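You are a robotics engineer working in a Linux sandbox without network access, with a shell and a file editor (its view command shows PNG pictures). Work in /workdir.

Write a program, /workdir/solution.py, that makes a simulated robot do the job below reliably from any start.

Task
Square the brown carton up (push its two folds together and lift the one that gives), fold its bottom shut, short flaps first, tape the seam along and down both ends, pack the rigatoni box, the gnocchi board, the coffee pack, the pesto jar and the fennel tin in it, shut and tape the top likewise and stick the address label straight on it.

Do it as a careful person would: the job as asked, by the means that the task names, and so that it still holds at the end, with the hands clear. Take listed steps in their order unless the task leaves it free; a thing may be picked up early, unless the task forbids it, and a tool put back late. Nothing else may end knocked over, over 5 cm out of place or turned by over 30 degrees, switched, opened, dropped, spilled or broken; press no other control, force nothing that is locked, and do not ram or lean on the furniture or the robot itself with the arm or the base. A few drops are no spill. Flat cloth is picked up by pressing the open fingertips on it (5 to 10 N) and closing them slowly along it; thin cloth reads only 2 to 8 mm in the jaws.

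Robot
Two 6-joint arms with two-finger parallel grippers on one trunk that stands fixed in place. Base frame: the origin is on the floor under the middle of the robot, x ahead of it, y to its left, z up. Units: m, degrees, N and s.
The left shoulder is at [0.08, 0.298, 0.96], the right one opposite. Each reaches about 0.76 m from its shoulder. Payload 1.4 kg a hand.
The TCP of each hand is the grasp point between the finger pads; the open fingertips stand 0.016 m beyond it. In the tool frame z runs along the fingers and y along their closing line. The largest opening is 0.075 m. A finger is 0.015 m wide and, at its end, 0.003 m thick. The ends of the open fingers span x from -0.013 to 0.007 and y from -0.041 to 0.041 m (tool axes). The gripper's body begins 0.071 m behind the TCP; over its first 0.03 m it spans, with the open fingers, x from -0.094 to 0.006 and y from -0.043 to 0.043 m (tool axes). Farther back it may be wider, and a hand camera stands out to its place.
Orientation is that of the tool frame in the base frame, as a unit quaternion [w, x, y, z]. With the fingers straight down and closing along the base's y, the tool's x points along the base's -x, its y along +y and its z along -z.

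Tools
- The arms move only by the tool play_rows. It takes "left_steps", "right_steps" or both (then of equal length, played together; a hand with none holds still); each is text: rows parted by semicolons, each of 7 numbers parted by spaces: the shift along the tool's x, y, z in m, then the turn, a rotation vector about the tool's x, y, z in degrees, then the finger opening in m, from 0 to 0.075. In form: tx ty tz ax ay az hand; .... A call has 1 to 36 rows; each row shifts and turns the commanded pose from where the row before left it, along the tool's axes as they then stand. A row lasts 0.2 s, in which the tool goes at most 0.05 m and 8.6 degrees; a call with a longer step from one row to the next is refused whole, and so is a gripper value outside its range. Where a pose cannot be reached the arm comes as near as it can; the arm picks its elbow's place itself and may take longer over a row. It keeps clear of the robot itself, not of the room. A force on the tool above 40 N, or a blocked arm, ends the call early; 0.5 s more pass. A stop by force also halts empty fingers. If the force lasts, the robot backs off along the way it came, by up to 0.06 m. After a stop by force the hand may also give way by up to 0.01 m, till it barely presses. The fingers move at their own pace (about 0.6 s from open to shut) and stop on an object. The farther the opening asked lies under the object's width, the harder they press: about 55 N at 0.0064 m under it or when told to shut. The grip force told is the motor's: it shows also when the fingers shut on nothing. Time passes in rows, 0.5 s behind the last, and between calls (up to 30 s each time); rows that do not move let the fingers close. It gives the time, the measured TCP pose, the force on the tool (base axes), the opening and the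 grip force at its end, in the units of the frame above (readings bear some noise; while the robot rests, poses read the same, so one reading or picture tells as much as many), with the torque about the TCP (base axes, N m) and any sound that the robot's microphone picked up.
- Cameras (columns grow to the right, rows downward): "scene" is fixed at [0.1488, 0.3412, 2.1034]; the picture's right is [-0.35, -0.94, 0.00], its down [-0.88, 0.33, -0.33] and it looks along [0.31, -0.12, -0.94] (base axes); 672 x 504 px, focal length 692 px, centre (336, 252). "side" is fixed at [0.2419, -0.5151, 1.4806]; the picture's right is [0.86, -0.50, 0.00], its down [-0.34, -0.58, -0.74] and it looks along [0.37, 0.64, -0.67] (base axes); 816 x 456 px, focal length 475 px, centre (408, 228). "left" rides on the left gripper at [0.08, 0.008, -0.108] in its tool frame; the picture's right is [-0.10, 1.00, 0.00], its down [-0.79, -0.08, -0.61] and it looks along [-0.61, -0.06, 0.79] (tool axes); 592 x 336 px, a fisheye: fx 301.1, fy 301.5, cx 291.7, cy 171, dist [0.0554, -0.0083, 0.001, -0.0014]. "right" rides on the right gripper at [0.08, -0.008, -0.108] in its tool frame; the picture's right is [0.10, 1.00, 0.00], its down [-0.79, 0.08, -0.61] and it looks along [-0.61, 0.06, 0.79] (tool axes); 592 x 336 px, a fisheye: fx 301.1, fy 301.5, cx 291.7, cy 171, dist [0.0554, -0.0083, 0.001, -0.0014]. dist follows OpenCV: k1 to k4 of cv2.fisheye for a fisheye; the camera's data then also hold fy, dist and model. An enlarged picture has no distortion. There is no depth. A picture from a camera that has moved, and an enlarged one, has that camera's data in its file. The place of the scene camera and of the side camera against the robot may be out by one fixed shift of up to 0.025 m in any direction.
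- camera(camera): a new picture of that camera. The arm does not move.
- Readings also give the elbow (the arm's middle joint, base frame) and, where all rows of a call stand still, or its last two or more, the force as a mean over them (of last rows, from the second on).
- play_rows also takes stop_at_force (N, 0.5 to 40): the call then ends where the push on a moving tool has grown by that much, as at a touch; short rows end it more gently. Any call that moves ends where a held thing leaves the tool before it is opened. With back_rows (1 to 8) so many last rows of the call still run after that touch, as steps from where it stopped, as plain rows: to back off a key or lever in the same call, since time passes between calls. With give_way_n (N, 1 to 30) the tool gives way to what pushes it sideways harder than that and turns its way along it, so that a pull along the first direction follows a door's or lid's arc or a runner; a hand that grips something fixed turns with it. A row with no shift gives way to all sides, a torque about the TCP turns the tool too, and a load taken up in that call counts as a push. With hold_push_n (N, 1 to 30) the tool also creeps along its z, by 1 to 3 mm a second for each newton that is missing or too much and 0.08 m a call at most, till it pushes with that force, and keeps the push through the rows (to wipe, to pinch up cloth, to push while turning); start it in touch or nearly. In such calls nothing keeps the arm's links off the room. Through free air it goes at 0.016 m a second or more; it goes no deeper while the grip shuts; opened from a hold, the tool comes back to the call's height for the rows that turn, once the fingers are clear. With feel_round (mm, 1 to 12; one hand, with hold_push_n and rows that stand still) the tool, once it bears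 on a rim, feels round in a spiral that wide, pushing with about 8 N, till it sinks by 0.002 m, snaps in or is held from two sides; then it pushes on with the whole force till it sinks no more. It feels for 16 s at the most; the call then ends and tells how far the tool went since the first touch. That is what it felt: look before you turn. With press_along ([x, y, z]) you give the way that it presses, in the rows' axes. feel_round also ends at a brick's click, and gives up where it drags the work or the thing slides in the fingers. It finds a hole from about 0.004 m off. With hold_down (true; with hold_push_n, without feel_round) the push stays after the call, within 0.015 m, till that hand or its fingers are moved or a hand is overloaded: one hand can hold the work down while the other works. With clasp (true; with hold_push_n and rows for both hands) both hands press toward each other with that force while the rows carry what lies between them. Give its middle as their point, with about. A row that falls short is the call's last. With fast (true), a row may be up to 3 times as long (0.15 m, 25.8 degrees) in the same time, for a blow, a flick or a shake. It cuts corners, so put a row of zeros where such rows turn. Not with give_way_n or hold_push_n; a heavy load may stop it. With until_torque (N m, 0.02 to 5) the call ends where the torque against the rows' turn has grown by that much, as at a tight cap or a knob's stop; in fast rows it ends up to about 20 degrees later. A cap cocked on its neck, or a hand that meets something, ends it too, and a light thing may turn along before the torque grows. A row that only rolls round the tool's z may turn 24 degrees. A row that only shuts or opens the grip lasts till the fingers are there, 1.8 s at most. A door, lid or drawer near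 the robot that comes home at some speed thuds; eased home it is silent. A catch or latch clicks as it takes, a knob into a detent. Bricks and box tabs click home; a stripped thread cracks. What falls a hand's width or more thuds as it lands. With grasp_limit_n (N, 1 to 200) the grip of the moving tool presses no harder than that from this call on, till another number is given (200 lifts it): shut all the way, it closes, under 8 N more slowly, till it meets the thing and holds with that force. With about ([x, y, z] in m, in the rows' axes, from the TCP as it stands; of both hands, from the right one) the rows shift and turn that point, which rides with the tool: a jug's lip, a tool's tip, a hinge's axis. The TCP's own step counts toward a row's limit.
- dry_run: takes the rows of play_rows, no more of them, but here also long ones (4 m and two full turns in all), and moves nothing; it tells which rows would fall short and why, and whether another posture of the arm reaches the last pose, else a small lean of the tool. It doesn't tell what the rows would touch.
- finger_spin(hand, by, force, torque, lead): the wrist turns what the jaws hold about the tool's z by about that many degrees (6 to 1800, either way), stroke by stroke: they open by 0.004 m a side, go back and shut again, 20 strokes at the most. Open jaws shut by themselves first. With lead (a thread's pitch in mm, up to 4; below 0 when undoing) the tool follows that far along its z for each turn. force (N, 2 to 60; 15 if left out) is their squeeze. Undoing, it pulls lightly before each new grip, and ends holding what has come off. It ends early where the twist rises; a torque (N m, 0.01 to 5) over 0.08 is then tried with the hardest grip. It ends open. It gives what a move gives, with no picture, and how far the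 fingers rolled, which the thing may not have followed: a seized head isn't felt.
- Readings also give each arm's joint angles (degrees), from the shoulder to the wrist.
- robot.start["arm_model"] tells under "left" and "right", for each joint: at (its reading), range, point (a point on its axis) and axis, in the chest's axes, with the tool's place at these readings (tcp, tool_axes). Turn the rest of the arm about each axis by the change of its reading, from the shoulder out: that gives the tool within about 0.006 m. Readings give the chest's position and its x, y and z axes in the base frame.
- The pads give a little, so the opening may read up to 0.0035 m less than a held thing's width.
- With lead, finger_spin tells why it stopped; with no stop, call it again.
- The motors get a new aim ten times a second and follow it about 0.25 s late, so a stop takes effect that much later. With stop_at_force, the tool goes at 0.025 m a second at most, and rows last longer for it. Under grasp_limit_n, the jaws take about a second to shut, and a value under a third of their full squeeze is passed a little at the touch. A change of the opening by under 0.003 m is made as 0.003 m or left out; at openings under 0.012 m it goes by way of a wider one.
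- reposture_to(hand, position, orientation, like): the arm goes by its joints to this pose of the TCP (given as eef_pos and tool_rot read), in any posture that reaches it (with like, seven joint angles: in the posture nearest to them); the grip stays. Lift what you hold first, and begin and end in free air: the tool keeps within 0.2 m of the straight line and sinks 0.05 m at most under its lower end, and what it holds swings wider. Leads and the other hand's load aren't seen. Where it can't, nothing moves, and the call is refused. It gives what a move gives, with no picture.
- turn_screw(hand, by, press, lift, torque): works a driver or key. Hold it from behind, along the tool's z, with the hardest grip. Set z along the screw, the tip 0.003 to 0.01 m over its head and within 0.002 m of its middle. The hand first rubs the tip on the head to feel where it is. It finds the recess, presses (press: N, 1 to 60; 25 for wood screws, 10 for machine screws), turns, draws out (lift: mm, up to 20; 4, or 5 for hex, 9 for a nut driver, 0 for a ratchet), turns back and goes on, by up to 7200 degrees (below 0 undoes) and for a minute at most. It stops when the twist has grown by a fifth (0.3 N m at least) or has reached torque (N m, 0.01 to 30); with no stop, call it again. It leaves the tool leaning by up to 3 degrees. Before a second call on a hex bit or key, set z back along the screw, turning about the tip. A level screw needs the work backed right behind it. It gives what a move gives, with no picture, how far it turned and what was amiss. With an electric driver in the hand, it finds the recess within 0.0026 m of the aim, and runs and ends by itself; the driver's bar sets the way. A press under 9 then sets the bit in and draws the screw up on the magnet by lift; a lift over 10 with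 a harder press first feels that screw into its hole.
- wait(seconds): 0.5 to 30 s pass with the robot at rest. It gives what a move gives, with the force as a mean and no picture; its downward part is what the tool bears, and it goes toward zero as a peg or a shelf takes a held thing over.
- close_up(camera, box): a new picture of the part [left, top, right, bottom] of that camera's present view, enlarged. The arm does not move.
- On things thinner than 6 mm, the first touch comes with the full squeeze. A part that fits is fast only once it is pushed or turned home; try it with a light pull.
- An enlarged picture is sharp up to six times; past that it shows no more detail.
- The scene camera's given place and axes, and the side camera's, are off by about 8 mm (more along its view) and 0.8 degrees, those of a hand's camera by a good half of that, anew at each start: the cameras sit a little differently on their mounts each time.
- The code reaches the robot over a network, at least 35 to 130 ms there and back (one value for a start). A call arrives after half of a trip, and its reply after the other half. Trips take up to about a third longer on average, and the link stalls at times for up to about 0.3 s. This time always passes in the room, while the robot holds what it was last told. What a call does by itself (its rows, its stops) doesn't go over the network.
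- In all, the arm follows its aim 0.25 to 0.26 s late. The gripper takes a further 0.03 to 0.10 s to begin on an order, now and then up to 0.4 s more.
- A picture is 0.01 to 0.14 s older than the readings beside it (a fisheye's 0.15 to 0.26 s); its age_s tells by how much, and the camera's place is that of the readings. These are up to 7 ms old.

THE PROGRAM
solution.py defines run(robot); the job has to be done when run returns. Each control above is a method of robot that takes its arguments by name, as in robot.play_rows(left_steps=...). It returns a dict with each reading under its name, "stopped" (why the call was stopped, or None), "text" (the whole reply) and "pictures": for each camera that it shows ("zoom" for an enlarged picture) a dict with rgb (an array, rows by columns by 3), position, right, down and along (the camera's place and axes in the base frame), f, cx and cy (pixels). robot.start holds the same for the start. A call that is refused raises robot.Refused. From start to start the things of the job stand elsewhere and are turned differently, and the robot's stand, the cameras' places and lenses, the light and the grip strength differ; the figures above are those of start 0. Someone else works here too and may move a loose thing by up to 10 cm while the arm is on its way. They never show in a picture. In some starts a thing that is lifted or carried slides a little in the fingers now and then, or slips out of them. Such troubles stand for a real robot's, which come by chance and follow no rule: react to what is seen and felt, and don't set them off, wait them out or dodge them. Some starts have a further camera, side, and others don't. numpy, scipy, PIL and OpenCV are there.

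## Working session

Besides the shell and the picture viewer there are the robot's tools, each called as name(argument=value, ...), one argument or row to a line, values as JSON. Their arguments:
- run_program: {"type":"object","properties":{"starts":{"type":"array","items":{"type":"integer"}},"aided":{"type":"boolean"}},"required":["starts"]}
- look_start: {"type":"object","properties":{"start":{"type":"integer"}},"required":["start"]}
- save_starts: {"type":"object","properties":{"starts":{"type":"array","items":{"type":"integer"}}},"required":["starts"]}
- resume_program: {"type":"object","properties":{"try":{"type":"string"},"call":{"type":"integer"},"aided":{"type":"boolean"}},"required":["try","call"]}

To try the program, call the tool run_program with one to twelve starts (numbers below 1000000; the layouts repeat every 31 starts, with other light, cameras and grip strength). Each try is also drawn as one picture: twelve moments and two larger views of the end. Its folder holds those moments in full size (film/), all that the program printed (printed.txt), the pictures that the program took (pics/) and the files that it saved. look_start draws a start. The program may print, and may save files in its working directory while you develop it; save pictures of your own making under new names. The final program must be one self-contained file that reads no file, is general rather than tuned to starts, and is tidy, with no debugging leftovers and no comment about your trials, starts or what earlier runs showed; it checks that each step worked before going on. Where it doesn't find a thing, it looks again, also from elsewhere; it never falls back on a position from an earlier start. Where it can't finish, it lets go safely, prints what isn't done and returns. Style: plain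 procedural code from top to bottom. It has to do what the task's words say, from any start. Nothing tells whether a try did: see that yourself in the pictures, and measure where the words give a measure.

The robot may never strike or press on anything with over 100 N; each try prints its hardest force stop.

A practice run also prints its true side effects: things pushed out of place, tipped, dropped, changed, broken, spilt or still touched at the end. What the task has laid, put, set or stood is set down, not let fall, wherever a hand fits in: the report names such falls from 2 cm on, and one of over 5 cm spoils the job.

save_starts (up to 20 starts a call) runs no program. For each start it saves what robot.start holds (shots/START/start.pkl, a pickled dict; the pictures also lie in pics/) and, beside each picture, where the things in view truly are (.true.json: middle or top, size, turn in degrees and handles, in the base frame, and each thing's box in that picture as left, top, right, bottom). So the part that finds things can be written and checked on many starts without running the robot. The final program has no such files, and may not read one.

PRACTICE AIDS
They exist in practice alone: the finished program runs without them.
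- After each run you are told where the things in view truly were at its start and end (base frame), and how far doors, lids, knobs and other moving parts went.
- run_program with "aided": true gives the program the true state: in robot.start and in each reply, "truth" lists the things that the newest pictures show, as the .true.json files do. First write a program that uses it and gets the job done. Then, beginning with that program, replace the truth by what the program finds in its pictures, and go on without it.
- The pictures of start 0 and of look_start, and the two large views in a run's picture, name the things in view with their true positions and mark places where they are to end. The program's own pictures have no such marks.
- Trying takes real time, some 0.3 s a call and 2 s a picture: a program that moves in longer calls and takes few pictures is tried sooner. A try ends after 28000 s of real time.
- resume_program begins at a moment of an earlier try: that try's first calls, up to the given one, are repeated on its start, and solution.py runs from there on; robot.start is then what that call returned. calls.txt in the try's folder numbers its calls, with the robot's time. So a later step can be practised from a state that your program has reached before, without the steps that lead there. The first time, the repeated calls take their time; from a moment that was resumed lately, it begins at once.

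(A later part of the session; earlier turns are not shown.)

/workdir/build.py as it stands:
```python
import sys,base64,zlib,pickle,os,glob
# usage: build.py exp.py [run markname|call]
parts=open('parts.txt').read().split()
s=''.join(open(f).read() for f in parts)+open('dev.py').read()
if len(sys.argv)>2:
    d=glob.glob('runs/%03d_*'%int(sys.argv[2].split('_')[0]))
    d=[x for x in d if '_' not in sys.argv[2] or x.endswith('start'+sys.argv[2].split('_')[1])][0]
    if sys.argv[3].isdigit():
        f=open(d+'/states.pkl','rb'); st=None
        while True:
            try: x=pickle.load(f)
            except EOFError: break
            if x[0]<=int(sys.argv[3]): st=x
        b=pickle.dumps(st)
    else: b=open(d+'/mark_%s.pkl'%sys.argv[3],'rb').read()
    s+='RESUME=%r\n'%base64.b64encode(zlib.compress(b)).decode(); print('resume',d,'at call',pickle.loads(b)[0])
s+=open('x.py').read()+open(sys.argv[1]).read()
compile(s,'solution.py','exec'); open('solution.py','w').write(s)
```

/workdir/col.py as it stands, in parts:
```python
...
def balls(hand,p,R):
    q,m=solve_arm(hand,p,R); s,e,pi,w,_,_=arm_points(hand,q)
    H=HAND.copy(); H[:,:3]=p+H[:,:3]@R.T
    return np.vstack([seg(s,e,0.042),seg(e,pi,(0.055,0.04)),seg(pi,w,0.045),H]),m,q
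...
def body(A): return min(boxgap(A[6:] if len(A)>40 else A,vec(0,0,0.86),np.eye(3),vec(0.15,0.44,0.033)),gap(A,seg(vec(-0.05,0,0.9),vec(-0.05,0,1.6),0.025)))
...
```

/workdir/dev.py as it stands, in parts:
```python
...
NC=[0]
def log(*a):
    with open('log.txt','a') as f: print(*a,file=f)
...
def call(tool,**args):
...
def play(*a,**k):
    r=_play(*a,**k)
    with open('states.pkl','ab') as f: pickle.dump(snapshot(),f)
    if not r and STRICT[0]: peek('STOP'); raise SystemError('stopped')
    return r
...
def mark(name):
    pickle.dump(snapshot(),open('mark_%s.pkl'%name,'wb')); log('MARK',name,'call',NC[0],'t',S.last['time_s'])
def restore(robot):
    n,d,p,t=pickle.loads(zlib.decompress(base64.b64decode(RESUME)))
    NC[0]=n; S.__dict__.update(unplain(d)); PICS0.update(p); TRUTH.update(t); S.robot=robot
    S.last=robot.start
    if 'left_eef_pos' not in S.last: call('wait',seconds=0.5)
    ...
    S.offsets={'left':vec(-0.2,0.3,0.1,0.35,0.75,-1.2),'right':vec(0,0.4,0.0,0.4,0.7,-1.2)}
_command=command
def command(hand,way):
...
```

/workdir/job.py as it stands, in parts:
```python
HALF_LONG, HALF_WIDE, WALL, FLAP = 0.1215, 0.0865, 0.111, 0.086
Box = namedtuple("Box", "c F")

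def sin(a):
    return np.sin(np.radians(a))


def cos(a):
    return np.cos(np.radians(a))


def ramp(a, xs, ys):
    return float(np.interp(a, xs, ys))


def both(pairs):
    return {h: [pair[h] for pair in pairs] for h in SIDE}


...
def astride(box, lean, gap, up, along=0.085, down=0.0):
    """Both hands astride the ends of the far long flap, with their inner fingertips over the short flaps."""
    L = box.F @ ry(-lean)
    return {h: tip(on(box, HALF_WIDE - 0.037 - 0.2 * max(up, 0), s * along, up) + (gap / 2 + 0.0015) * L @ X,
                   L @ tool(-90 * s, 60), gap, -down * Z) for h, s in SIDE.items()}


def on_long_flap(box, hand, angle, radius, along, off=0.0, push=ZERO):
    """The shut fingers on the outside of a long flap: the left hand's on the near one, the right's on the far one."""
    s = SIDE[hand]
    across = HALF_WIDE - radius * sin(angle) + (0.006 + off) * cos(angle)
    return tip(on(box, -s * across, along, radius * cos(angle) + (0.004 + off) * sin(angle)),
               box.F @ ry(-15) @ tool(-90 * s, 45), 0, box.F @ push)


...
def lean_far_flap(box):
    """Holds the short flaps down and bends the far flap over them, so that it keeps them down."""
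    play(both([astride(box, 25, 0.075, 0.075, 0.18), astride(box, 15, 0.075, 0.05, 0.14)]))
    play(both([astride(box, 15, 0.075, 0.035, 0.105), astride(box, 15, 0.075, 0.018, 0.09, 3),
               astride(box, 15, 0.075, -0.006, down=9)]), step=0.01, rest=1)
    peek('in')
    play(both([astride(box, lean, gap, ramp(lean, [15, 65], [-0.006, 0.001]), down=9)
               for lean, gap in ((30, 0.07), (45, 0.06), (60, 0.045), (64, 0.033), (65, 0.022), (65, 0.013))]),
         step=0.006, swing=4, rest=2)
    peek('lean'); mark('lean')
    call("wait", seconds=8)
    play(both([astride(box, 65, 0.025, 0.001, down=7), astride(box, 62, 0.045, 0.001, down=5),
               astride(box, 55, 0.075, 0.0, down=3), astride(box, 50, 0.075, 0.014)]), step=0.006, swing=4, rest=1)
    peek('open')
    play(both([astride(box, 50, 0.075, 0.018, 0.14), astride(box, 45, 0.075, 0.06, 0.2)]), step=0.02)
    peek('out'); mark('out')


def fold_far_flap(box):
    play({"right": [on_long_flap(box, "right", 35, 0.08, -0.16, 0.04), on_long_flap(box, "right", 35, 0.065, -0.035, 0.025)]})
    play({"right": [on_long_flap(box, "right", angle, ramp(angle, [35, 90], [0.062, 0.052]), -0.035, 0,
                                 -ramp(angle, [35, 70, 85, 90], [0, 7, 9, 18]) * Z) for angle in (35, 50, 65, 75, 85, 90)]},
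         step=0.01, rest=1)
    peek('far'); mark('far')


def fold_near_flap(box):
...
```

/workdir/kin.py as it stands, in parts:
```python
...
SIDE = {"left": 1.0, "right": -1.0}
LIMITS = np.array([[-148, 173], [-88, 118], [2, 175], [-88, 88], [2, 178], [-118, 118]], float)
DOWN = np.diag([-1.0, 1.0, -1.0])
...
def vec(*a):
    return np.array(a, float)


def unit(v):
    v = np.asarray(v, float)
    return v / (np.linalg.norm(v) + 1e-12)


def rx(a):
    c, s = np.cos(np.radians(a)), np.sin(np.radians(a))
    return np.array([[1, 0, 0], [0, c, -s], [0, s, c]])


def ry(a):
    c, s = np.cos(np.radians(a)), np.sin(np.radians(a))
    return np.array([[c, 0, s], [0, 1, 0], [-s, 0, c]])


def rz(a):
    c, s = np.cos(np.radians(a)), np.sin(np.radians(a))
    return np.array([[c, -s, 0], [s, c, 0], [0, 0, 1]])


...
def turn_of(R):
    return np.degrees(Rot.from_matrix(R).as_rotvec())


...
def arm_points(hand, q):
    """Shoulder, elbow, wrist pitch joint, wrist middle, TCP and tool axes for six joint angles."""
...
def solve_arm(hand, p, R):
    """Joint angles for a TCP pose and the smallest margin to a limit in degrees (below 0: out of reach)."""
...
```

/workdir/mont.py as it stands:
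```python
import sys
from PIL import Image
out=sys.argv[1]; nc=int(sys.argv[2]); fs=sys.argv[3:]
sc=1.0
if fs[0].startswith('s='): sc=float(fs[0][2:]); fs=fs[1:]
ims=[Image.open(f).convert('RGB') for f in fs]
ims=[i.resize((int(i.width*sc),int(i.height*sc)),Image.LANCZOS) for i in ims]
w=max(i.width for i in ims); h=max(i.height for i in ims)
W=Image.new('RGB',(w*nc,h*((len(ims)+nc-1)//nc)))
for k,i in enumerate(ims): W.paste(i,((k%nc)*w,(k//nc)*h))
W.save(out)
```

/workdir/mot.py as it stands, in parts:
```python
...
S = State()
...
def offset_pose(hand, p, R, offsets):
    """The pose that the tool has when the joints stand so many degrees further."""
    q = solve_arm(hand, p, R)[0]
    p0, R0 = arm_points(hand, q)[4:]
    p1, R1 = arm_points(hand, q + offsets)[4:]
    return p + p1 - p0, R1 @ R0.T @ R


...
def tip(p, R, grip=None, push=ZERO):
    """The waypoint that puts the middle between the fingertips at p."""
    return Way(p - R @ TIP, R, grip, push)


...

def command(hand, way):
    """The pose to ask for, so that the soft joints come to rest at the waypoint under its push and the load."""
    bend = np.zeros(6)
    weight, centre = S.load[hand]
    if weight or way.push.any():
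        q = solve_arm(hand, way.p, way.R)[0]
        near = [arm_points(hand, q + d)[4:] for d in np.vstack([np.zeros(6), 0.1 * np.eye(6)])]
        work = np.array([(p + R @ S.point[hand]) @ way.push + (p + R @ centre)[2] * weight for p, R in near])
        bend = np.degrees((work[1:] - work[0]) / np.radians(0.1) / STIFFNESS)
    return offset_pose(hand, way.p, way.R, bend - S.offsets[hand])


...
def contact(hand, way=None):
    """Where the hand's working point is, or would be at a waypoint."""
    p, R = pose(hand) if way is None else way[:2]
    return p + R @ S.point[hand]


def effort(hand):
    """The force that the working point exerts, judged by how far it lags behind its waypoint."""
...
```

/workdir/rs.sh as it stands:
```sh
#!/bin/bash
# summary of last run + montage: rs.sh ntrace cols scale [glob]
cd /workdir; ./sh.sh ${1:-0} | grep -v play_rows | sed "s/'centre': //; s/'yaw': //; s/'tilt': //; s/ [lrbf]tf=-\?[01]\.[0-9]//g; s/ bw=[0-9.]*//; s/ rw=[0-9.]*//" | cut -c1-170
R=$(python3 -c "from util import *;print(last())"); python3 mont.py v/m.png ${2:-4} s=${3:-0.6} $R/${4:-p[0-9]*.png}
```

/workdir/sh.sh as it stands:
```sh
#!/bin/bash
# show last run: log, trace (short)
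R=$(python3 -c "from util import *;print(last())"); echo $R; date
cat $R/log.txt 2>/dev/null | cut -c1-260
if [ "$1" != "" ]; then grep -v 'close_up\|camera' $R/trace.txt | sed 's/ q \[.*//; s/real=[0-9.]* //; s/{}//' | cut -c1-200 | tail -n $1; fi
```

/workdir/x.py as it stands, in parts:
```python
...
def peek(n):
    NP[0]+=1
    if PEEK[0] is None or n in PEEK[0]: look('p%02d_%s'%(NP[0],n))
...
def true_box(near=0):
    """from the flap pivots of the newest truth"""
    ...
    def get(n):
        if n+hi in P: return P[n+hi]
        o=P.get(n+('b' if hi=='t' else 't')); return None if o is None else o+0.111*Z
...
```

resume_program(
  try="028_start9",
  call=32,
  aided=true,
)

```text
start 9: the program crashed; ended at 83 s after 12 calls; force stops 0; side effects: none; picture: runs/043_start9/film.png
truly, at the start (base frame, m): brown carton middle [0.41, -0.045, 0.742], turned -90.0 degrees; rigatoni box middle [0.591, 0.324, 0.761], turned 10.0 degrees; brown carton inside top [0.36, -0.045, 0.828], turned -90.0 degrees; gnocchi board middle [0.455, 0.44, 0.748], turned 12.0 degrees; coffee pack middle [0.386, 0.341, 0.76], turned -20.0 degrees; pesto jar middle [0.605, 0.144, 0.766], turned 67.0 degrees; fennel tin middle [0.623, 0.008, 0.76], turned -145.0 degrees; address label middle [0.635, -0.3, 0.815], turned -90.0 degrees; red tape gun middle [0.439, -0.466, 0.769], turned 10.0 degrees; brown carton right bottom flap middle [0.315, -0.25, 0.745], turned to -0.0 degrees (shut 90.0, open 0.0); brown carton back bottom flap middle [0.311, -0.215, 0.752], turned to 0.0 degrees (shut 90.0, open 0.0); brown carton left bottom flap middle [0.315, -0.01, 0.749], turned to 0.0 degrees (shut 90.0, open 0.0); brown carton right wall middle [0.41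, -0.25, 0.745], turned to 2.0 degrees (shut 90.0, open 0.0); brown carton left wall middle [0.41, -0.01, 0.749], turned to 2.0 degrees (shut 90.0, open 0.0); brown carton back wall middle [0.41, -0.215, 0.752], turned to 178.0 degrees (shut 90.0, open 0.0); brown carton front bottom flap middle [0.311, -0.045, 0.742], turned to 0.0 degrees (shut 90.0, open 0.0)
truly, at the end (base frame, m): brown carton middle [0.33, -0.045, 0.881], turned -85.0 degrees; rigatoni box middle [0.591, 0.324, 0.761], turned 10.0 degrees; brown carton inside top [0.417, -0.037, 0.931], turned -85.0 degrees; gnocchi board middle [0.455, 0.44, 0.748], turned 12.0 degrees; coffee pack middle [0.386, 0.341, 0.76], turned -20.0 degrees; pesto jar middle [0.605, 0.144, 0.766], turned 67.0 degrees; fennel tin middle [0.623, 0.008, 0.76], turned -145.0 degrees; address label middle [0.635, -0.3, 0.815], turned -90.0 degrees; brown carton right bottom flap middle [0.426, -0.118, 0.934], turned to 88.6 degrees (shut 90.0, open 0.0); brown carton left bottom flap middle [0.408, 0.038, 0.939], turned to 82.6 degrees (shut 90.0, open 0.0); brown carton right wall middle [0.428, -0.162, 0.881], turned to 87.7 degrees (shut 90.0, open 0.0); brown carton left wall middle [0.406, 0.081, 0.881], turned to 87.7 degrees (shut 90.0, open 0.0); brown carton back bottom flap middle [0.48, -0.038, 0.973], turned to 34.4 degrees (shut 90.0, open 0.0); brown carton back wall middle [0.504, -0.036, 0.881], turned to 92.3 degrees (shut 90.0, open 0.0); brown carton right top flap middle [0.428, -0.162, 0.787], turned to -0.0 degrees (shut 90.0, open 0.0); brown carton front bottom flap middle [0.329, -0.045, 0.98], turned to -1.4 degrees (shut 90.0, open 0.0)
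truly, parts that move: brown carton right bottom flap turns from 90 (shut) to 0 (open) degrees: -0 at the start, -0 to 117.3 on the way, 88.6 at the end; brown carton back bottom flap turns from 90 (shut) to 0 (open) degrees: 0 at the start, -1.5 to 62.3 on the way, 34.4 at the end; brown carton left bottom flap turns from 90 (shut) to 0 (open) degrees: 0 at the start, 0 to 118.5 on the way, 82.6 at the end; brown carton right wall turns from 90 (shut) to 0 (open) degrees: 2 at the start, 2 to 87.8 on the way, 87.7 at the end; brown carton left wall turns from 90 (shut) to 0 (open) degrees: 2 at the start, 2 to 87.8 on the way, 87.7 at the end; brown carton back wall turns from 90 (shut) to 0 (open) degrees: 178 at the start, 92.2 to 178 on the way, 92.3 at the end; brown carton front bottom flap turns from 90 (shut) to 0 (open) degrees: 0 at the start, -1.4 to 0 on the way, -1.4 at the end; brown carton left top flap turns from 90 (shut) to 0 (open) degrees: 0 at the start, 0 to 0 on the way, 0 at the end
Traceback (most recent call last):
  File "solution.py", line 464, in run
    lean_far_flap(true_box()); box=true_box()
    ~~~~~~~~~~~~~^^^^^^^^^^^^
  File "solution.py", line 330, in lean_far_flap
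    play(both([astride(box, 50, 0.075, 0.018, 0.14), astride(box, 45, 0.075, 0.06, 0.2)]), step=0.02)
    ~~~~^^^^^^^^^^^^^^^^^^^^^^^^^^^^^^^^^^^^^^^^^^^^^^^^^^^^^^^^^^^^^^^^^^^^^^^^^^^^^^^^^^^^^^^^^^^^^
  File "solution.py", line 394, in play
    if not r and STRICT[0]: peek('STOP'); raise SystemError('stopped')
                                          ^^^^^^^^^^^^^^^^^^^^^^^^^^^^
SystemError: stopped
```

```bash
cd /workdir && ./rs.sh 40
```

```text
/workdir/runs/043_start9
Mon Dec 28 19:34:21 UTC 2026
box [ 0.422  -0.0385  0.937 ] 4.6 b
p01_in bbf=-1.5 fbf=-1.4 lbf=118.5 lw=87.7 rbf=117.3 {[0.336, -0.042, 0.881], -86.0, 90}
p02_lean bbf=62.3 fbf=-1.4 lbf=90.4 lw=87.8 rbf=90.4 {[0.33, -0.044, 0.881], -85.0, 90}
MARK lean call 39 t 67.2
p03_open bbf=34.4 fbf=-1.4 lbf=82.6 lw=87.7 rbf=88.6 {[0.33, -0.045, 0.881], -85.0, 90}
LIMIT right before call 43 [ 0.5    -0.2472  1.0327] [ -12.   18.   91.   55.   21. -122.] -4.1
p04_STOP bbf=34.4 fbf=-1.4 lbf=82.6 lw=87.7 rbf=88.6 {[0.33, -0.045, 0.881], -85.0, 90}
    l cmd [0.488 0.107 0.997] err [-0.  0. -0.] rot [-0.  0. -0.] ff [0. 0. 0.] F [-6. -0. -2.] w 0.0751
    r cmd [ 0.51  -0.172  0.997] err [-1.  1.  2.] rot [ 0. -0.  0.] ff [0. 0. 0.] F [-8.  2. -3.] w 0.0751
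    l cmd [0.502 0.053 0.941] err [-4.  4. -8.] rot [1. 2. 1.] ff [ 0.  0. -9.] F [1. 1. 9.] w 0.0747
    r cmd [ 0.516 -0.116  0.941] err [-5. -6. -9.] rot [-2.  2. -1.] ff [ 0.  0. -9.] F [-1. -1.  7.] w 0.0747
    l cmd [0.468 0.05  0.945] err [ 0.  2. -1.] rot [-1.  0.  1.] ff [ 0.  0. -9.] F [1. 0. 7.] w 0.0126
    r cmd [ 0.481 -0.119  0.945] err [ 1. -2. -2.] rot [-0.  1. -1.] ff [ 0.  0. -9.] F [-0. -1.  8.] w 0.0133
40 wait t=76.2 {'seconds': 8}
    l cmd [0.487 0.052 0.981] err [ 1.  1. -1.] rot [ 0. -0.  0.] ff [0. 0. 0.] F [ 0. -1. -3.] w 0.0747
    r cmd [ 0.5   -0.118  0.981] err [ 1.  0. -1.] rot [-0. -0.  0.] ff [0. 0. 0.] F [-1. -0. -2.] w 0.0747
    l cmd [0.471 0.166 1.025] err [-1.  1. -3.] rot [-0.  0.  0.] ff [0. 0. 0.] F [ 0. -1. -3.] w 0.0747
    r cmd [ 0.503 -0.233  1.025] err [-1.  9. -7.] rot [-0. -0. -0.] ff [0. 0. 0.] F [ 6. -4.  0.] w 0.0747
    !! None ['right hand out of reach, approached as far as the arm can: row 7 (row 7: joint 6 at its end (1 is at the shoulder); short by 0.01 m and 1.0 degrees)']
```

View /workdir/v/m.png

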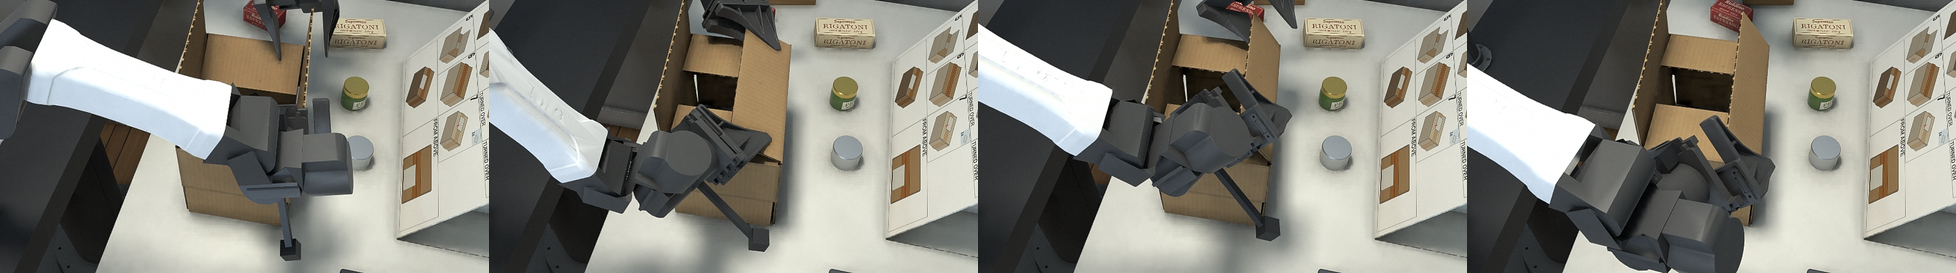

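```bash
cd /workdir && python3 - <<'E'
s=open('mot.py').read()
s=s.replace('''def command(hand, way):''','''def eased(hand, p, R, spare=3.0):
    """The pose, turned or drawn in as little as is needed to keep the joints off their ends."""
    for _ in range(12):
        q, margin = solve_arm(hand, p, R)
        if margin > spare - 1.0:
            break
        shoulder, _, _, _, reached, _ = arm_points(hand, q)
        if q[2] < 13.76 + 14:
            p = reached + 0.002 * unit(shoulder - reached)
        R = arm_points(hand, np.clip(q, LIMITS[:, 0] + spare, LIMITS[:, 1] - spare))[5]
    return p, R


def command(hand, way):''')
s=s.replace('''    return offset_pose(hand, way.p, way.R, bend - S.offsets[hand])''','''    return eased(hand, *offset_pose(hand, way.p, way.R, bend - S.offsets[hand]))''')
open('mot.py','w').write(s)
s=open('dev.py').read()
a=s.index('_command=command')
s=s[:a]+'''_eased=eased
def eased(hand,p,R,spare=3.0):
    p1,R1=_eased(hand,p,R,spare); d=np.linalg.norm(turn_of(R1@R.T)); e=np.linalg.norm(p1-p)*1000
    if d+e>2 and d+e>WARNED.get((hand,NC[0]),0)+6: WARNED[hand,NC[0]]=d+e; log('EASED',hand,'call',NC[0]+1,p,solve_arm(hand,p,R)[0].round(0),'%.0fdeg %.0fmm'%(d,e))
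    return p1,R1
WARNED={}
'''
open('dev.py','w').write(s)
s=open('job.py').read()
s=s.replace('''ramp(lean, [15, 65], [-0.006, 0.001])''','''ramp(lean, [15, 72], [-0.006, 0.002])''').replace('(64, 0.033), (65, 0.022), (65, 0.013))','(66, 0.033), (70, 0.022), (72, 0.0125))').replace('astride(box, 65, 0.025, 0.001, down=7), astride(box, 62,','astride(box, 70, 0.025, 0.002, down=7), astride(box, 64,')
open('job.py','w').write(s)
E
cat > e23.py <<'E'
def run(robot):
    restore(robot); box=Box(vec(0.422,-0.0385,0.937),rz(4.6))
    play(both([astride(box, 50, 0.075, 0.018, 0.14), astride(box, 45, 0.075, 0.06, 0.2)]), step=0.02)
    box=true_box()
    fold_far_flap(box); fold_near_flap(box); true_box()
E
python3 build.py e23.py 43 42
```

```text
resume runs/043_start9 at call 41
```

resume_program(
  try="043_start9",
  call=41,
  aided=true,
)

```text
start 9: the program ran to its end; ended at 110 s after 14 calls; force stops 0; side effects: none; picture: runs/044_start9/film.png
truly, at the start (base frame, m): brown carton middle [0.41, -0.045, 0.742], turned -90.0 degrees; rigatoni box middle [0.591, 0.324, 0.761], turned 10.0 degrees; brown carton inside top [0.36, -0.045, 0.828], turned -90.0 degrees; gnocchi board middle [0.455, 0.44, 0.748], turned 12.0 degrees; coffee pack middle [0.386, 0.341, 0.76], turned -20.0 degrees; pesto jar middle [0.605, 0.144, 0.766], turned 67.0 degrees; fennel tin middle [0.623, 0.008, 0.76], turned -145.0 degrees; address label middle [0.635, -0.3, 0.815], turned -90.0 degrees; red tape gun middle [0.439, -0.466, 0.769], turned 10.0 degrees; brown carton right bottom flap middle [0.315, -0.25, 0.745], turned to -0.0 degrees (shut 90.0, open 0.0); brown carton back bottom flap middle [0.311, -0.215, 0.752], turned to 0.0 degrees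 (shut 90.0, open 0.0); brown carton left bottom flap middle [0.315, -0.01, 0.749], turned to 0.0 degrees (shut 90.0, open 0.0); brown carton right wall middle [0.41, -0.25, 0.745], turned to 2.0 degrees (shut 90.0, open 0.0); brown carton left wall middle [0.41, -0.01, 0.749], turned to 2.0 degrees (shut 90.0, open 0.0); brown carton back wall middle [0.41, -0.215, 0.752], turned to 178.0 degrees (shut 90.0, open 0.0); brown carton front bottom flap middle [0.311, -0.045, 0.742], turned to 0.0 degrees (shut 90.0, open 0.0)
truly, at the end (base frame, m): brown carton middle [0.282, -0.008, 0.881], turned -100.0 degrees; rigatoni box middle [0.591, 0.324, 0.761], turned 10.0 degrees; brown carton inside top [0.367, -0.023, 0.931], turned -100.0 degrees; gnocchi board middle [0.455, 0.44, 0.748], turned 12.0 degrees; coffee pack middle [0.386, 0.341, 0.76], turned -20.0 degrees; pesto jar middle [0.605, 0.144, 0.766], turned 67.0 degrees; fennel tin middle [0.623, 0.008, 0.76], turned -145.0 degrees; address label middle [0.635, -0.3, 0.815], turned -90.0 degrees; brown carton left bottom flap middle [0.381, 0.054, 0.935], turned to 87.7 degrees (shut 90.0, open 0.0); brown carton left wall middle [0.389, 0.096, 0.881], turned to 89.5 degrees (shut 90.0, open 0.0); brown carton front bottom flap middle [0.315, -0.014, 0.964], turned to 51.0 degrees (shut 90.0, open 0.0); brown carton back bottom flap middle [0.428, -0.036, 0.972], turned to 35.2 degrees (shut 90.0, open 0.0); brown carton right bottom flap middle [0.353, -0.101, 0.935], turned to 87.0 degrees (shut 90.0, open 0.0); brown carton right wall middle [0.345, -0.144, 0.881], turned to 89.5 degrees (shut 90.0, open 0.0); brown carton back wall middle [0.452, -0.04, 0.881], turned to 90.5 degrees (shut 90.0, open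 0.0); brown carton left top flap middle [0.389, 0.096, 0.787], turned to 0.0 degrees (shut 90.0, open 0.0)
truly, parts that move: brown carton right bottom flap turns from 90 (shut) to 0 (open) degrees: -0 at the start, -0 to 117.3 on the way, 87 at the end; brown carton back bottom flap turns from 90 (shut) to 0 (open) degrees: 0 at the start, -1.5 to 62.3 on the way, 35.2 at the end; brown carton left bottom flap turns from 90 (shut) to 0 (open) degrees: 0 at the start, 0 to 118.5 on the way, 87.7 at the end; brown carton right wall turns from 90 (shut) to 0 (open) degrees: 2 at the start, 2 to 89.9 on the way, 89.5 at the end; brown carton left wall turns from 90 (shut) to 0 (open) degrees: 2 at the start, 2 to 89.9 on the way, 89.5 at the end; brown carton back wall turns from 90 (shut) to 0 (open) degrees: 178 at the start, 90.2 to 178 on the way, 90.5 at the end; brown carton front bottom flap turns from 90 (shut) to 0 (open) degrees: 0 at the start, -1.4 to 90.3 on the way, 51 at the end; brown carton left top flap turns from 90 (shut) to 0 (open) degrees: 0 at the start, 0 to 0 on the way, 0 at the end
```

```bash
cd /workdir && ./rs.sh 24
```

```text
/workdir/runs/044_start9
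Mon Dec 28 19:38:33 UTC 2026
EASED right call 42 [ 0.5001 -0.2472  1.0327] [ -12.   18.   91.   55.   21. -122.] 7deg 0mm
box [ 0.417  -0.0405  0.937 ] 5.1 b
p01_far bbf=45.6 fbf=-1.3 lbf=84.8 lw=87.7 rbf=88.8 {[0.291, -0.038, 0.881], -90.0, 90}
MARK far call 47 t 89.1
p02_near bbf=40.2 btf=-8.0 fbf=90.3 lbf=90.0 lw=89.9 rbf=90.0 {[0.297, -0.02, 0.881], -101.0, 90}
MARK near call 50 t 96.6
p03_free bbf=35.2 btf=-8.1 fbf=51.0 lbf=87.7 lw=89.5 rbf=87.0 {[0.282, -0.008, 0.881], -100.0, 90}
MARK folded call 53 t 109.0
box [ 0.367 -0.024  0.937] -10.4 b
    l cmd [0.471 0.166 1.025] err [ 0.  0. -2.] rot [0. 0. 0.] ff [0. 0. 0.] F [-1. -1. -3.] w 0.0747
    r cmd [ 0.503 -0.233  1.025] err [-1. -1. -1.] rot [ 1.  6. -3.] ff [0. 0. 0.] F [ 2. -1. -0.] w 0.0747
    r cmd [ 0.494 -0.069  1.007] err [-3.  2.  1.] rot [0. 0. 0.] ff [0. 0. 0.] F [2. 0. 1.] w 0.0000
    r cmd [ 0.454 -0.072  0.941] err [ 7. -7. -4.] rot [-2. -2. -1.] ff [  0.   0. -18.] F [-0. -1. 18.] w 0.0000
    l cmd [ 0.302 -0.021  1.007] err [-7.  5. -5.] rot [ 1.  2. -0.] ff [0. 0. 0.] F [-4.  4. -3.] w 0.0000
    l cmd [ 0.378 -0.014  0.941] err [ 4. -2. -0.] rot [-1. -1.  0.] ff [  0.   0. -14.] F [-0.  0. 12.] w 0.0000
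    r cmd [ 0.454 -0.072  0.941] err [  9. -15. -14.] rot [-5. -2. -2.] ff [ -0.  -0. -18.] F [4. 0. 7.] w 0.0000
51 wait t=105.5 {'seconds': 8}
    l cmd [0.345 0.134 1.028] err [ 1.  0. -2.] rot [ 0. -0.  1.] ff [0. 0. 0.] F [ 2. -1. -0.] w 0.0000
    r cmd [ 0.489 -0.215  1.028] err [-1. -0.  1.] rot [-0.  0. -0.] ff [0. 0. 0.] F [-7.  2. -4.] w 0.0000
```

View /workdir/v/m.png

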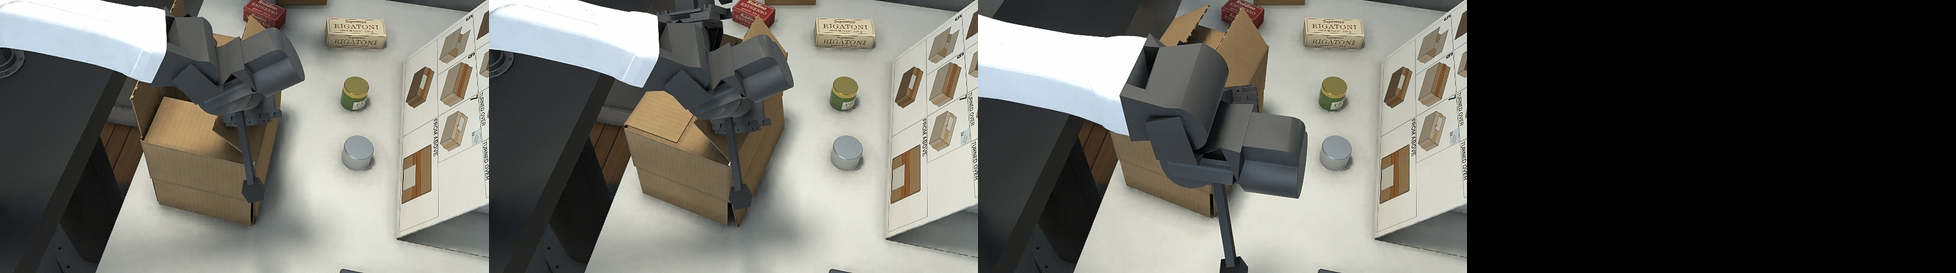

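```bash
cd /workdir && python3 - <<'E'
s=open('job.py').read()
a=s.index('def fold_far_flap(')
s=s[:a]+'''def fold_long_flaps(box):
    """Presses the far flap flat while the left hand backs the carton, then the near flap."""
    def flap(hand, angle, newtons=0.0, off=0.0):
        push = newtons * vec(SIDE[hand] * cos(angle), 0, -sin(angle))
        return on_long_flap(box, hand, angle, ramp(angle, [30, 90], [0.068, 0.052]), ramp(angle, [30, 90], [0, 0.015]) * SIDE[hand], off, push)

    def backing(newtons=0.0, off=0.0):
        return on_long_flap(box, "left", 0, 0.015, 0, off, newtons * X)

    play({"left": [on_long_flap(box, "left", 0, 0.06, 0.17, 0.03), backing(0, 0.025), backing(0, 0.002)],
          "right": [on_long_flap(box, "right", 30, 0.08, -0.16, 0.035), flap("right", 30, 0, 0.03), flap("right", 30, 0, 0.01)]})
    play(both([{"right": flap("right", angle, newtons), "left": backing(0.8 * newtons * cos(angle))}
               for angle, newtons in ((35, 1), (45, 3), (55, 6), (65, 8), (78, 9), (90, 12), (90, 18))]), step=0.008, rest=1)
    peek('far'); mark('far')
    play({"left": [backing(0, 0.015), flap("left", 0, 0, 0.015)]})
    pairs = []
    for angle, newtons in ((0, 1), (15, 6), (30, 7), (45, 8), (60, 9), (75, 10), (90, 14)):
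        held = flap("right", 90, 18)
        pairs.append({"left": flap("left", angle, newtons),
                      "right": held._replace(push=held.push - 0.6 * newtons * cos(angle) * box.F @ X)})
    play(both(pairs), step=0.012, rest=2)
    peek('near'); mark('near')
    call("wait", seconds=8)
    play(both([{h: flap(h, angle, newtons, off) for h in SIDE} for angle, newtons, off in ((88, 8, 0), (72, 4, 0), (55, 0, 0), (45, 0, 0.015))]
              + [{h: on_long_flap(box, h, 45, 0.08, 0.18 * s, 0.04) for h, s in SIDE.items()}]), step=0.02)
    peek('free'); mark('folded')
'''
open('job.py','w').write(s)
E
sed -i 's/fold_far_flap(box); fold_near_flap(box)/fold_long_flaps(box)/' e23.py; python3 build.py e23.py 43 42
```

```text
resume runs/043_start9 at call 41
```

resume_program(
  try="043_start9",
  call=41,
  aided=true,
)

```text
start 9: the program ran to its end; ended at 110 s after 13 calls; force stops 0; side effects: none; picture: runs/045_start9/film.png
truly, at the start (base frame, m): brown carton middle [0.41, -0.045, 0.742], turned -90.0 degrees; rigatoni box middle [0.591, 0.324, 0.761], turned 10.0 degrees; brown carton inside top [0.36, -0.045, 0.828], turned -90.0 degrees; gnocchi board middle [0.455, 0.44, 0.748], turned 12.0 degrees; coffee pack middle [0.386, 0.341, 0.76], turned -20.0 degrees; pesto jar middle [0.605, 0.144, 0.766], turned 67.0 degrees; fennel tin middle [0.623, 0.008, 0.76], turned -145.0 degrees; address label middle [0.635, -0.3, 0.815], turned -90.0 degrees; red tape gun middle [0.439, -0.466, 0.769], turned 10.0 degrees; brown carton right bottom flap middle [0.315, -0.25, 0.745], turned to -0.0 degrees (shut 90.0, open 0.0); brown carton back bottom flap middle [0.311, -0.215, 0.752], turned to 0.0 degrees (shut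 90.0, open 0.0); brown carton left bottom flap middle [0.315, -0.01, 0.749], turned to 0.0 degrees (shut 90.0, open 0.0); brown carton right wall middle [0.41, -0.25, 0.745], turned to 2.0 degrees (shut 90.0, open 0.0); brown carton left wall middle [0.41, -0.01, 0.749], turned to 2.0 degrees (shut 90.0, open 0.0); brown carton back wall middle [0.41, -0.215, 0.752], turned to 178.0 degrees (shut 90.0, open 0.0); brown carton front bottom flap middle [0.311, -0.045, 0.742], turned to 0.0 degrees (shut 90.0, open 0.0)
truly, at the end (base frame, m): brown carton middle [0.346, -0.045, 0.881], turned -87.0 degrees; rigatoni box middle [0.591, 0.324, 0.761], turned 10.0 degrees; brown carton inside top [0.432, -0.041, 0.931], turned -87.0 degrees; gnocchi board middle [0.455, 0.44, 0.748], turned 12.0 degrees; coffee pack middle [0.386, 0.341, 0.76], turned -20.0 degrees; pesto jar middle [0.605, 0.144, 0.766], turned 67.0 degrees; fennel tin middle [0.623, 0.008, 0.76], turned -145.0 degrees; address label middle [0.635, -0.3, 0.815], turned -90.0 degrees; brown carton right bottom flap middle [0.437, -0.122, 0.934], turned to 88.5 degrees (shut 90.0, open 0.0); brown carton left bottom flap middle [0.428, 0.036, 0.934], turned to 88.5 degrees (shut 90.0, open 0.0); brown carton right wall middle [0.438, -0.165, 0.881], turned to 88.6 degrees (shut 90.0, open 0.0); brown carton left wall middle [0.427, 0.079, 0.881], turned to 88.6 degrees (shut 90.0, open 0.0); brown carton back bottom flap middle [0.485, -0.042, 0.963], turned to 52.7 degrees (shut 90.0, open 0.0); brown carton front bottom flap middle [0.38, -0.044, 0.963], turned to 52.6 degrees (shut 90.0, open 0.0); brown carton back wall middle [0.519, -0.041, 0.881], turned to 91.4 degrees (shut 90.0, open 0.0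); brown carton right top flap middle [0.438, -0.165, 0.787], turned to -0.0 degrees (shut 90.0, open 0.0)
truly, parts that move: brown carton right bottom flap turns from 90 (shut) to 0 (open) degrees: -0 at the start, -0 to 90 on the way, 88.5 at the end; brown carton back bottom flap turns from 90 (shut) to 0 (open) degrees: 0 at the start, 0 to 90.3 on the way, 52.7 at the end; brown carton left bottom flap turns from 90 (shut) to 0 (open) degrees: 0 at the start, 0 to 90 on the way, 88.5 at the end; brown carton right wall turns from 90 (shut) to 0 (open) degrees: 2 at the start, 2 to 88.6 on the way, 88.6 at the end; brown carton left wall turns from 90 (shut) to 0 (open) degrees: 2 at the start, 2 to 88.6 on the way, 88.6 at the end; brown carton back wall turns from 90 (shut) to 0 (open) degrees: 178 at the start, 91.4 to 178 on the way, 91.4 at the end; brown carton front bottom flap turns from 90 (shut) to 0 (open) degrees: 0 at the start, -1.4 to 90.3 on the way, 52.6 at the end; brown carton left top flap turns from 90 (shut) to 0 (open) degrees: 0 at the start, 0 to 0 on the way, 0 at the end
```

```bash
cd /workdir && ./rs.sh 20
```

```text
/workdir/runs/045_start9
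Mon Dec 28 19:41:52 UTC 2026
EASED right call 42 [ 0.5001 -0.2472  1.0327] [ -12.   18.   91.   55.   21. -122.] 7deg 0mm
box [ 0.417  -0.0405  0.937 ] 5.1 b
p01_far bbf=51.1 btf=-3.9 fbf=4.6 ftf=4.5 lbf=85.7 lw=87.9 rbf=88.8 {[0.338, -0.043, 0.881], -87.0, 90}
MARK far call 46 t 90.1
p02_near bbf=90.3 btf=-6.3 fbf=90.3 lbf=90.0 lw=88.2 rbf=90.0 {[0.346, -0.044, 0.881], -87.0, 90}
MARK near call 49 t 96.0
p03_free bbf=52.7 btf=-6.3 fbf=52.6 lbf=88.5 lw=88.6 rbf=88.5 {[0.346, -0.045, 0.881], -87.0, 90}
MARK folded call 52 t 108.9
box [ 0.4325 -0.043   0.937 ] 2.9 b
    l cmd [0.471 0.166 1.025] err [-0. -0. -3.] rot [-0.  0.  0.] ff [0. 0. 0.] F [-0. -1. -3.] w 0.0747
    r cmd [ 0.503 -0.233  1.025] err [-2. -1. -1.] rot [ 2.  6. -2.] ff [0. 0. 0.] F [-5.  4. -3.] w 0.0747
    l cmd [ 0.323 -0.049  0.952] err [-2.  0.  1.] rot [-0.  0.  0.] ff [0. 0. 0.] F [-5.  4. -2.] w 0.0000
    r cmd [ 0.483 -0.035  1.003] err [-1.  1. -1.] rot [0. 0. 0.] ff [0. 0. 0.] F [8. 2. 2.] w 0.0000
    l cmd [ 0.325 -0.049  0.952] err [-4.  0. -2.] rot [ 0.  1. -0.] ff [0. 0. 0.] F [-3.  0.  0.] w 0.0000
    r cmd [ 0.453 -0.052  0.941] err [34.  4. 12.] rot [  0. -10.  -0.] ff [ -0.  -0. -18.] F [ 6.  2. 14.] w 0.0000
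    l cmd [ 0.31  -0.05   1.005] err [-0. -1. -4.] rot [ 0.  0. -0.] ff [0. 0. 0.] F [-2.  3. -2.] w 0.0000
    l cmd [ 0.381 -0.029  0.941] err [ 6. -2.  1.] rot [-1. -1.  1.] ff [  0.   0. -14.] F [ 0. -1. 12.] w 0.0000
    r cmd [ 0.453 -0.052  0.941] err [12. -2. -2.] rot [-1. -3. -1.] ff [ -0.  -0. -18.] F [-2. -1. 14.] w 0.0000
50 wait t=104.9 {'seconds': 8}
    l cmd [0.339 0.133 1.025] err [ 1. -1. -1.] rot [0. 0. 0.] ff [0. 0. 0.] F [ 2. -1. -0.] w 0.0000
    r cmd [ 0.495 -0.214  1.025] err [-1.  0. -1.] rot [-0.  0. -0.] ff [0. 0. 0.] F [ 4. -1.  2.] w 0.0000
```

```bash
cd /workdir && python3 - <<'E'
s=open('job.py').read()
a=s.index('def fold_long_flaps(')
s=s[:a]+'''def flap_way(box, hand, angle, newtons=0.0, off=0.0):
    push = newtons * vec(SIDE[hand] * cos(angle), 0, -sin(angle))
    return on_long_flap(box, hand, angle, ramp(angle, [30, 90], [0.068, 0.054]), ramp(angle, [30, 90], [0, 0.015]) * SIDE[hand], off, push)


def press_long_flap(box, hand, backing):
    """Bends a long flap flat, always pushing square to it, while the other hand holds the carton at its waypoint."""
    s, other = SIDE[hand], OTHER[hand]
    for _ in range(12):
        across, _, up = (contact(hand) - box.c) @ box.F
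        angle = np.degrees(np.arctan2(HALF_WIDE + s * across + 0.004, up - 0.004))
        if angle > 83:
            break
        normal = box.F @ vec(s * cos(angle + 5), 0, -sin(angle + 5))
        push = np.clip(effort(hand) @ normal, 3, 14) * normal
        log(hand, 'angle %.0f r %.3f push %.1f' % (angle, np.hypot(HALF_WIDE + s * across, up), np.linalg.norm(push)))
        play({hand: [flap_way(box, hand, min(angle + 14, 90))._replace(push=push)],
              other: [backing._replace(push=backing.push - 0.7 * push * vec(1, 1, 0))]}, step=0.008)
    play({hand: [flap_way(box, hand, 90, 16)], other: [backing]}, step=0.01, rest=1)
    return angle > 83


def fold_long_flaps(box):
    """Presses the far flap flat while the left hand backs the carton, then the near flap."""
    play({"left": [on_long_flap(box, "left", 0, 0.06, 0.17, 0.03)] + [on_long_flap(box, "left", 0, 0.012, 0, off) for off in (0.025, 0.001)],
          "right": [on_long_flap(box, "right", 30, 0.08, -0.16, 0.035)] + [flap_way(box, "right", 30, 0, off) for off in (0.03, 0.005)]})
    press_long_flap(box, "right", S.cmd["left"])
    peek('far'); mark('far')
    play({"left": [on_long_flap(box, "left", 0, 0.012, 0, 0.015), flap_way(box, "left", 0, 0, 0.015), flap_way(box, "left", 0)]})
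    press_long_flap(box, "left", S.cmd["right"])
    peek('near'); mark('near')
    call("wait", seconds=8)
    play(both([{h: flap_way(box, h, *at) for h in SIDE} for at in ((88, 8), (72, 4), (55, 0), (45, 0, 0.015))]
              + [{h: on_long_flap(box, h, 45, 0.08, 0.18 * s, 0.04) for h, s in SIDE.items()}]), step=0.02)
    peek('free'); mark('folded')


def clasping(middle, F, pitch, half, newtons=0.0):
    """Both hands, with shut fingers against the short walls."""
    return {h: tip(middle + F @ vec(0, s * half, 0), F @ ry(-pitch) @ rx(-s * 30) @ DOWN, 0, -s * newtons * F @ Y)
            for h, s in SIDE.items()}


def heading(F):
    return np.degrees(np.arctan2(F[1, 0], F[0, 0]))


def shift_carton(box, goal, pitch=35):
    """Takes the carton between both hands and stands it at another place, turned."""
    a, b = box.c - 0.05 * Z, goal.c - 0.05 * Z
    play(both([clasping(a + 0.08 * Z, box.F, pitch, 0.18), clasping(a, box.F, pitch, 0.145)]))
    play(both([clasping(a, box.F, pitch, 0.124), clasping(a, box.F, pitch, 0.124, 7)]), step=0.007, rest=2)
    peek('clasp')
    play(both([clasping(a + t * (b - a) + 0.015 * Z, box.F @ rz(t * heading(box.F.T @ goal.F)), pitch, 0.124, 7)
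               for t in np.linspace(0, 1, 8)]), step=0.012, swing=5)
    play(both([clasping(b - 0.002 * Z, goal.F, pitch, 0.124, 7)]), step=0.006, rest=1)
    peek('turned')
    play(both([clasping(b, goal.F, pitch, 0.124), clasping(b, goal.F, pitch, 0.15), clasping(b + 0.1 * Z, goal.F, pitch, 0.18)]), step=0.015)
    mark('turned')
'''
s=s.replace('''Box = namedtuple("Box", "c F")''','''OTHER = {"left": "right", "right": "left"}
Box = namedtuple("Box", "c F")''')
open('job.py','w').write(s)
E
cat > t.py <<'E'
from col import *
for z in (0.937,0.854):
 for c in ((0.42,-0.12),(0.47,-0.12),(0.42,-0.16),(0.47,-0.07)):
  for a in (45,50):
    row=[]
    for pitch in (20,30,40,50,60):
        m=[min(solve_arm(h,*w[h][:2])[1] for w in (clasping(vec(*c,z-0.05),rz(a),pitch,0.124),clasping(vec(*c,z-0.05),rz(a),pitch,0.15))) for h in SIDE]
        g=min(body(balls(h,*clasping(vec(*c,z-0.05),rz(a),pitch,0.14)[h][:2])[0]) for h in SIDE)
        row.append('%3d/%3d/%3d'%(*m,g*1000))
    print(z,c,a,'  '.join(row))
E
python3 t.py
```

```text
0.937 (0.42, -0.12) 45  28/-21/ 60   28/ -4/ 39   28/ 11/ 20   28/ 22/ 11   24/ 23/ 12
0.937 (0.42, -0.12) 50  20/-38/ 58   19/-15/ 37   18/ -1/ 17   15/ 10/  8   10/ 18/  8
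0.937 (0.47, -0.12) 45  34/-69/ 85   36/-43/ 79   37/-19/ 66   36/  4/ 61   27/ 23/ 62
0.937 (0.47, -0.12) 50  27/-86/ 84   27/-63/ 76   27/-41/ 63   27/-20/ 58   24/ -2/ 58
0.937 (0.42, -0.16) 45  24/-26/ 60   25/-15/ 39   25/  2/ 20   24/ 11/ 11   22/ 18/ 12
0.937 (0.42, -0.16) 50  16/-42/ 58   16/-22/ 37   14/-15/ 17   12/ -1/  8    7/  4/  8
0.937 (0.47, -0.07) 45  40/-67/ 85   41/-38/ 79   42/-10/ 66   39/ 18/ 61   28/ 24/ 62
0.937 (0.47, -0.07) 50  32/-86/ 83   32/-59/ 76   33/-33/ 63   33/ -8/ 58   25/ 15/ 58
0.854 (0.42, -0.12) 45  28/ -7/ 26   28/ 14/ 18   28/ 26/ 13   28/ 31/ 14   24/ 23/ -9
0.854 (0.42, -0.12) 50  20/-20/ 21   19/  0/ 14   18/ 16/ 10   15/ 25/  9   10/ 23/-13
0.854 (0.47, -0.12) 45  34/-51/ 71   36/-26/ 68   37/ -2/ 63   36/ 19/ 54   27/ 23/ 33
0.854 (0.47, -0.12) 50  27/-70/ 71   27/-46/ 64   27/-25/ 60   27/ -6/ 48   24/  9/ 27
0.854 (0.42, -0.16) 45  24/ -9/ 26   25/  7/ 18   25/ 18/ 13   24/ 26/ 14   22/ 23/ -9
0.854 (0.42, -0.16) 50  16/-24/ 21   16/ -8/ 14   14/  7/ 10   12/ 14/  9    7/ 18/-13
0.854 (0.47, -0.07) 45  40/-49/ 71   41/-20/ 68   41/  6/ 63   39/ 32/ 54   28/ 24/ 33
0.854 (0.47, -0.07) 50  32/-69/ 70   32/-42/ 64   33/-17/ 60   33/  6/ 48   25/ 24/ 27
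```

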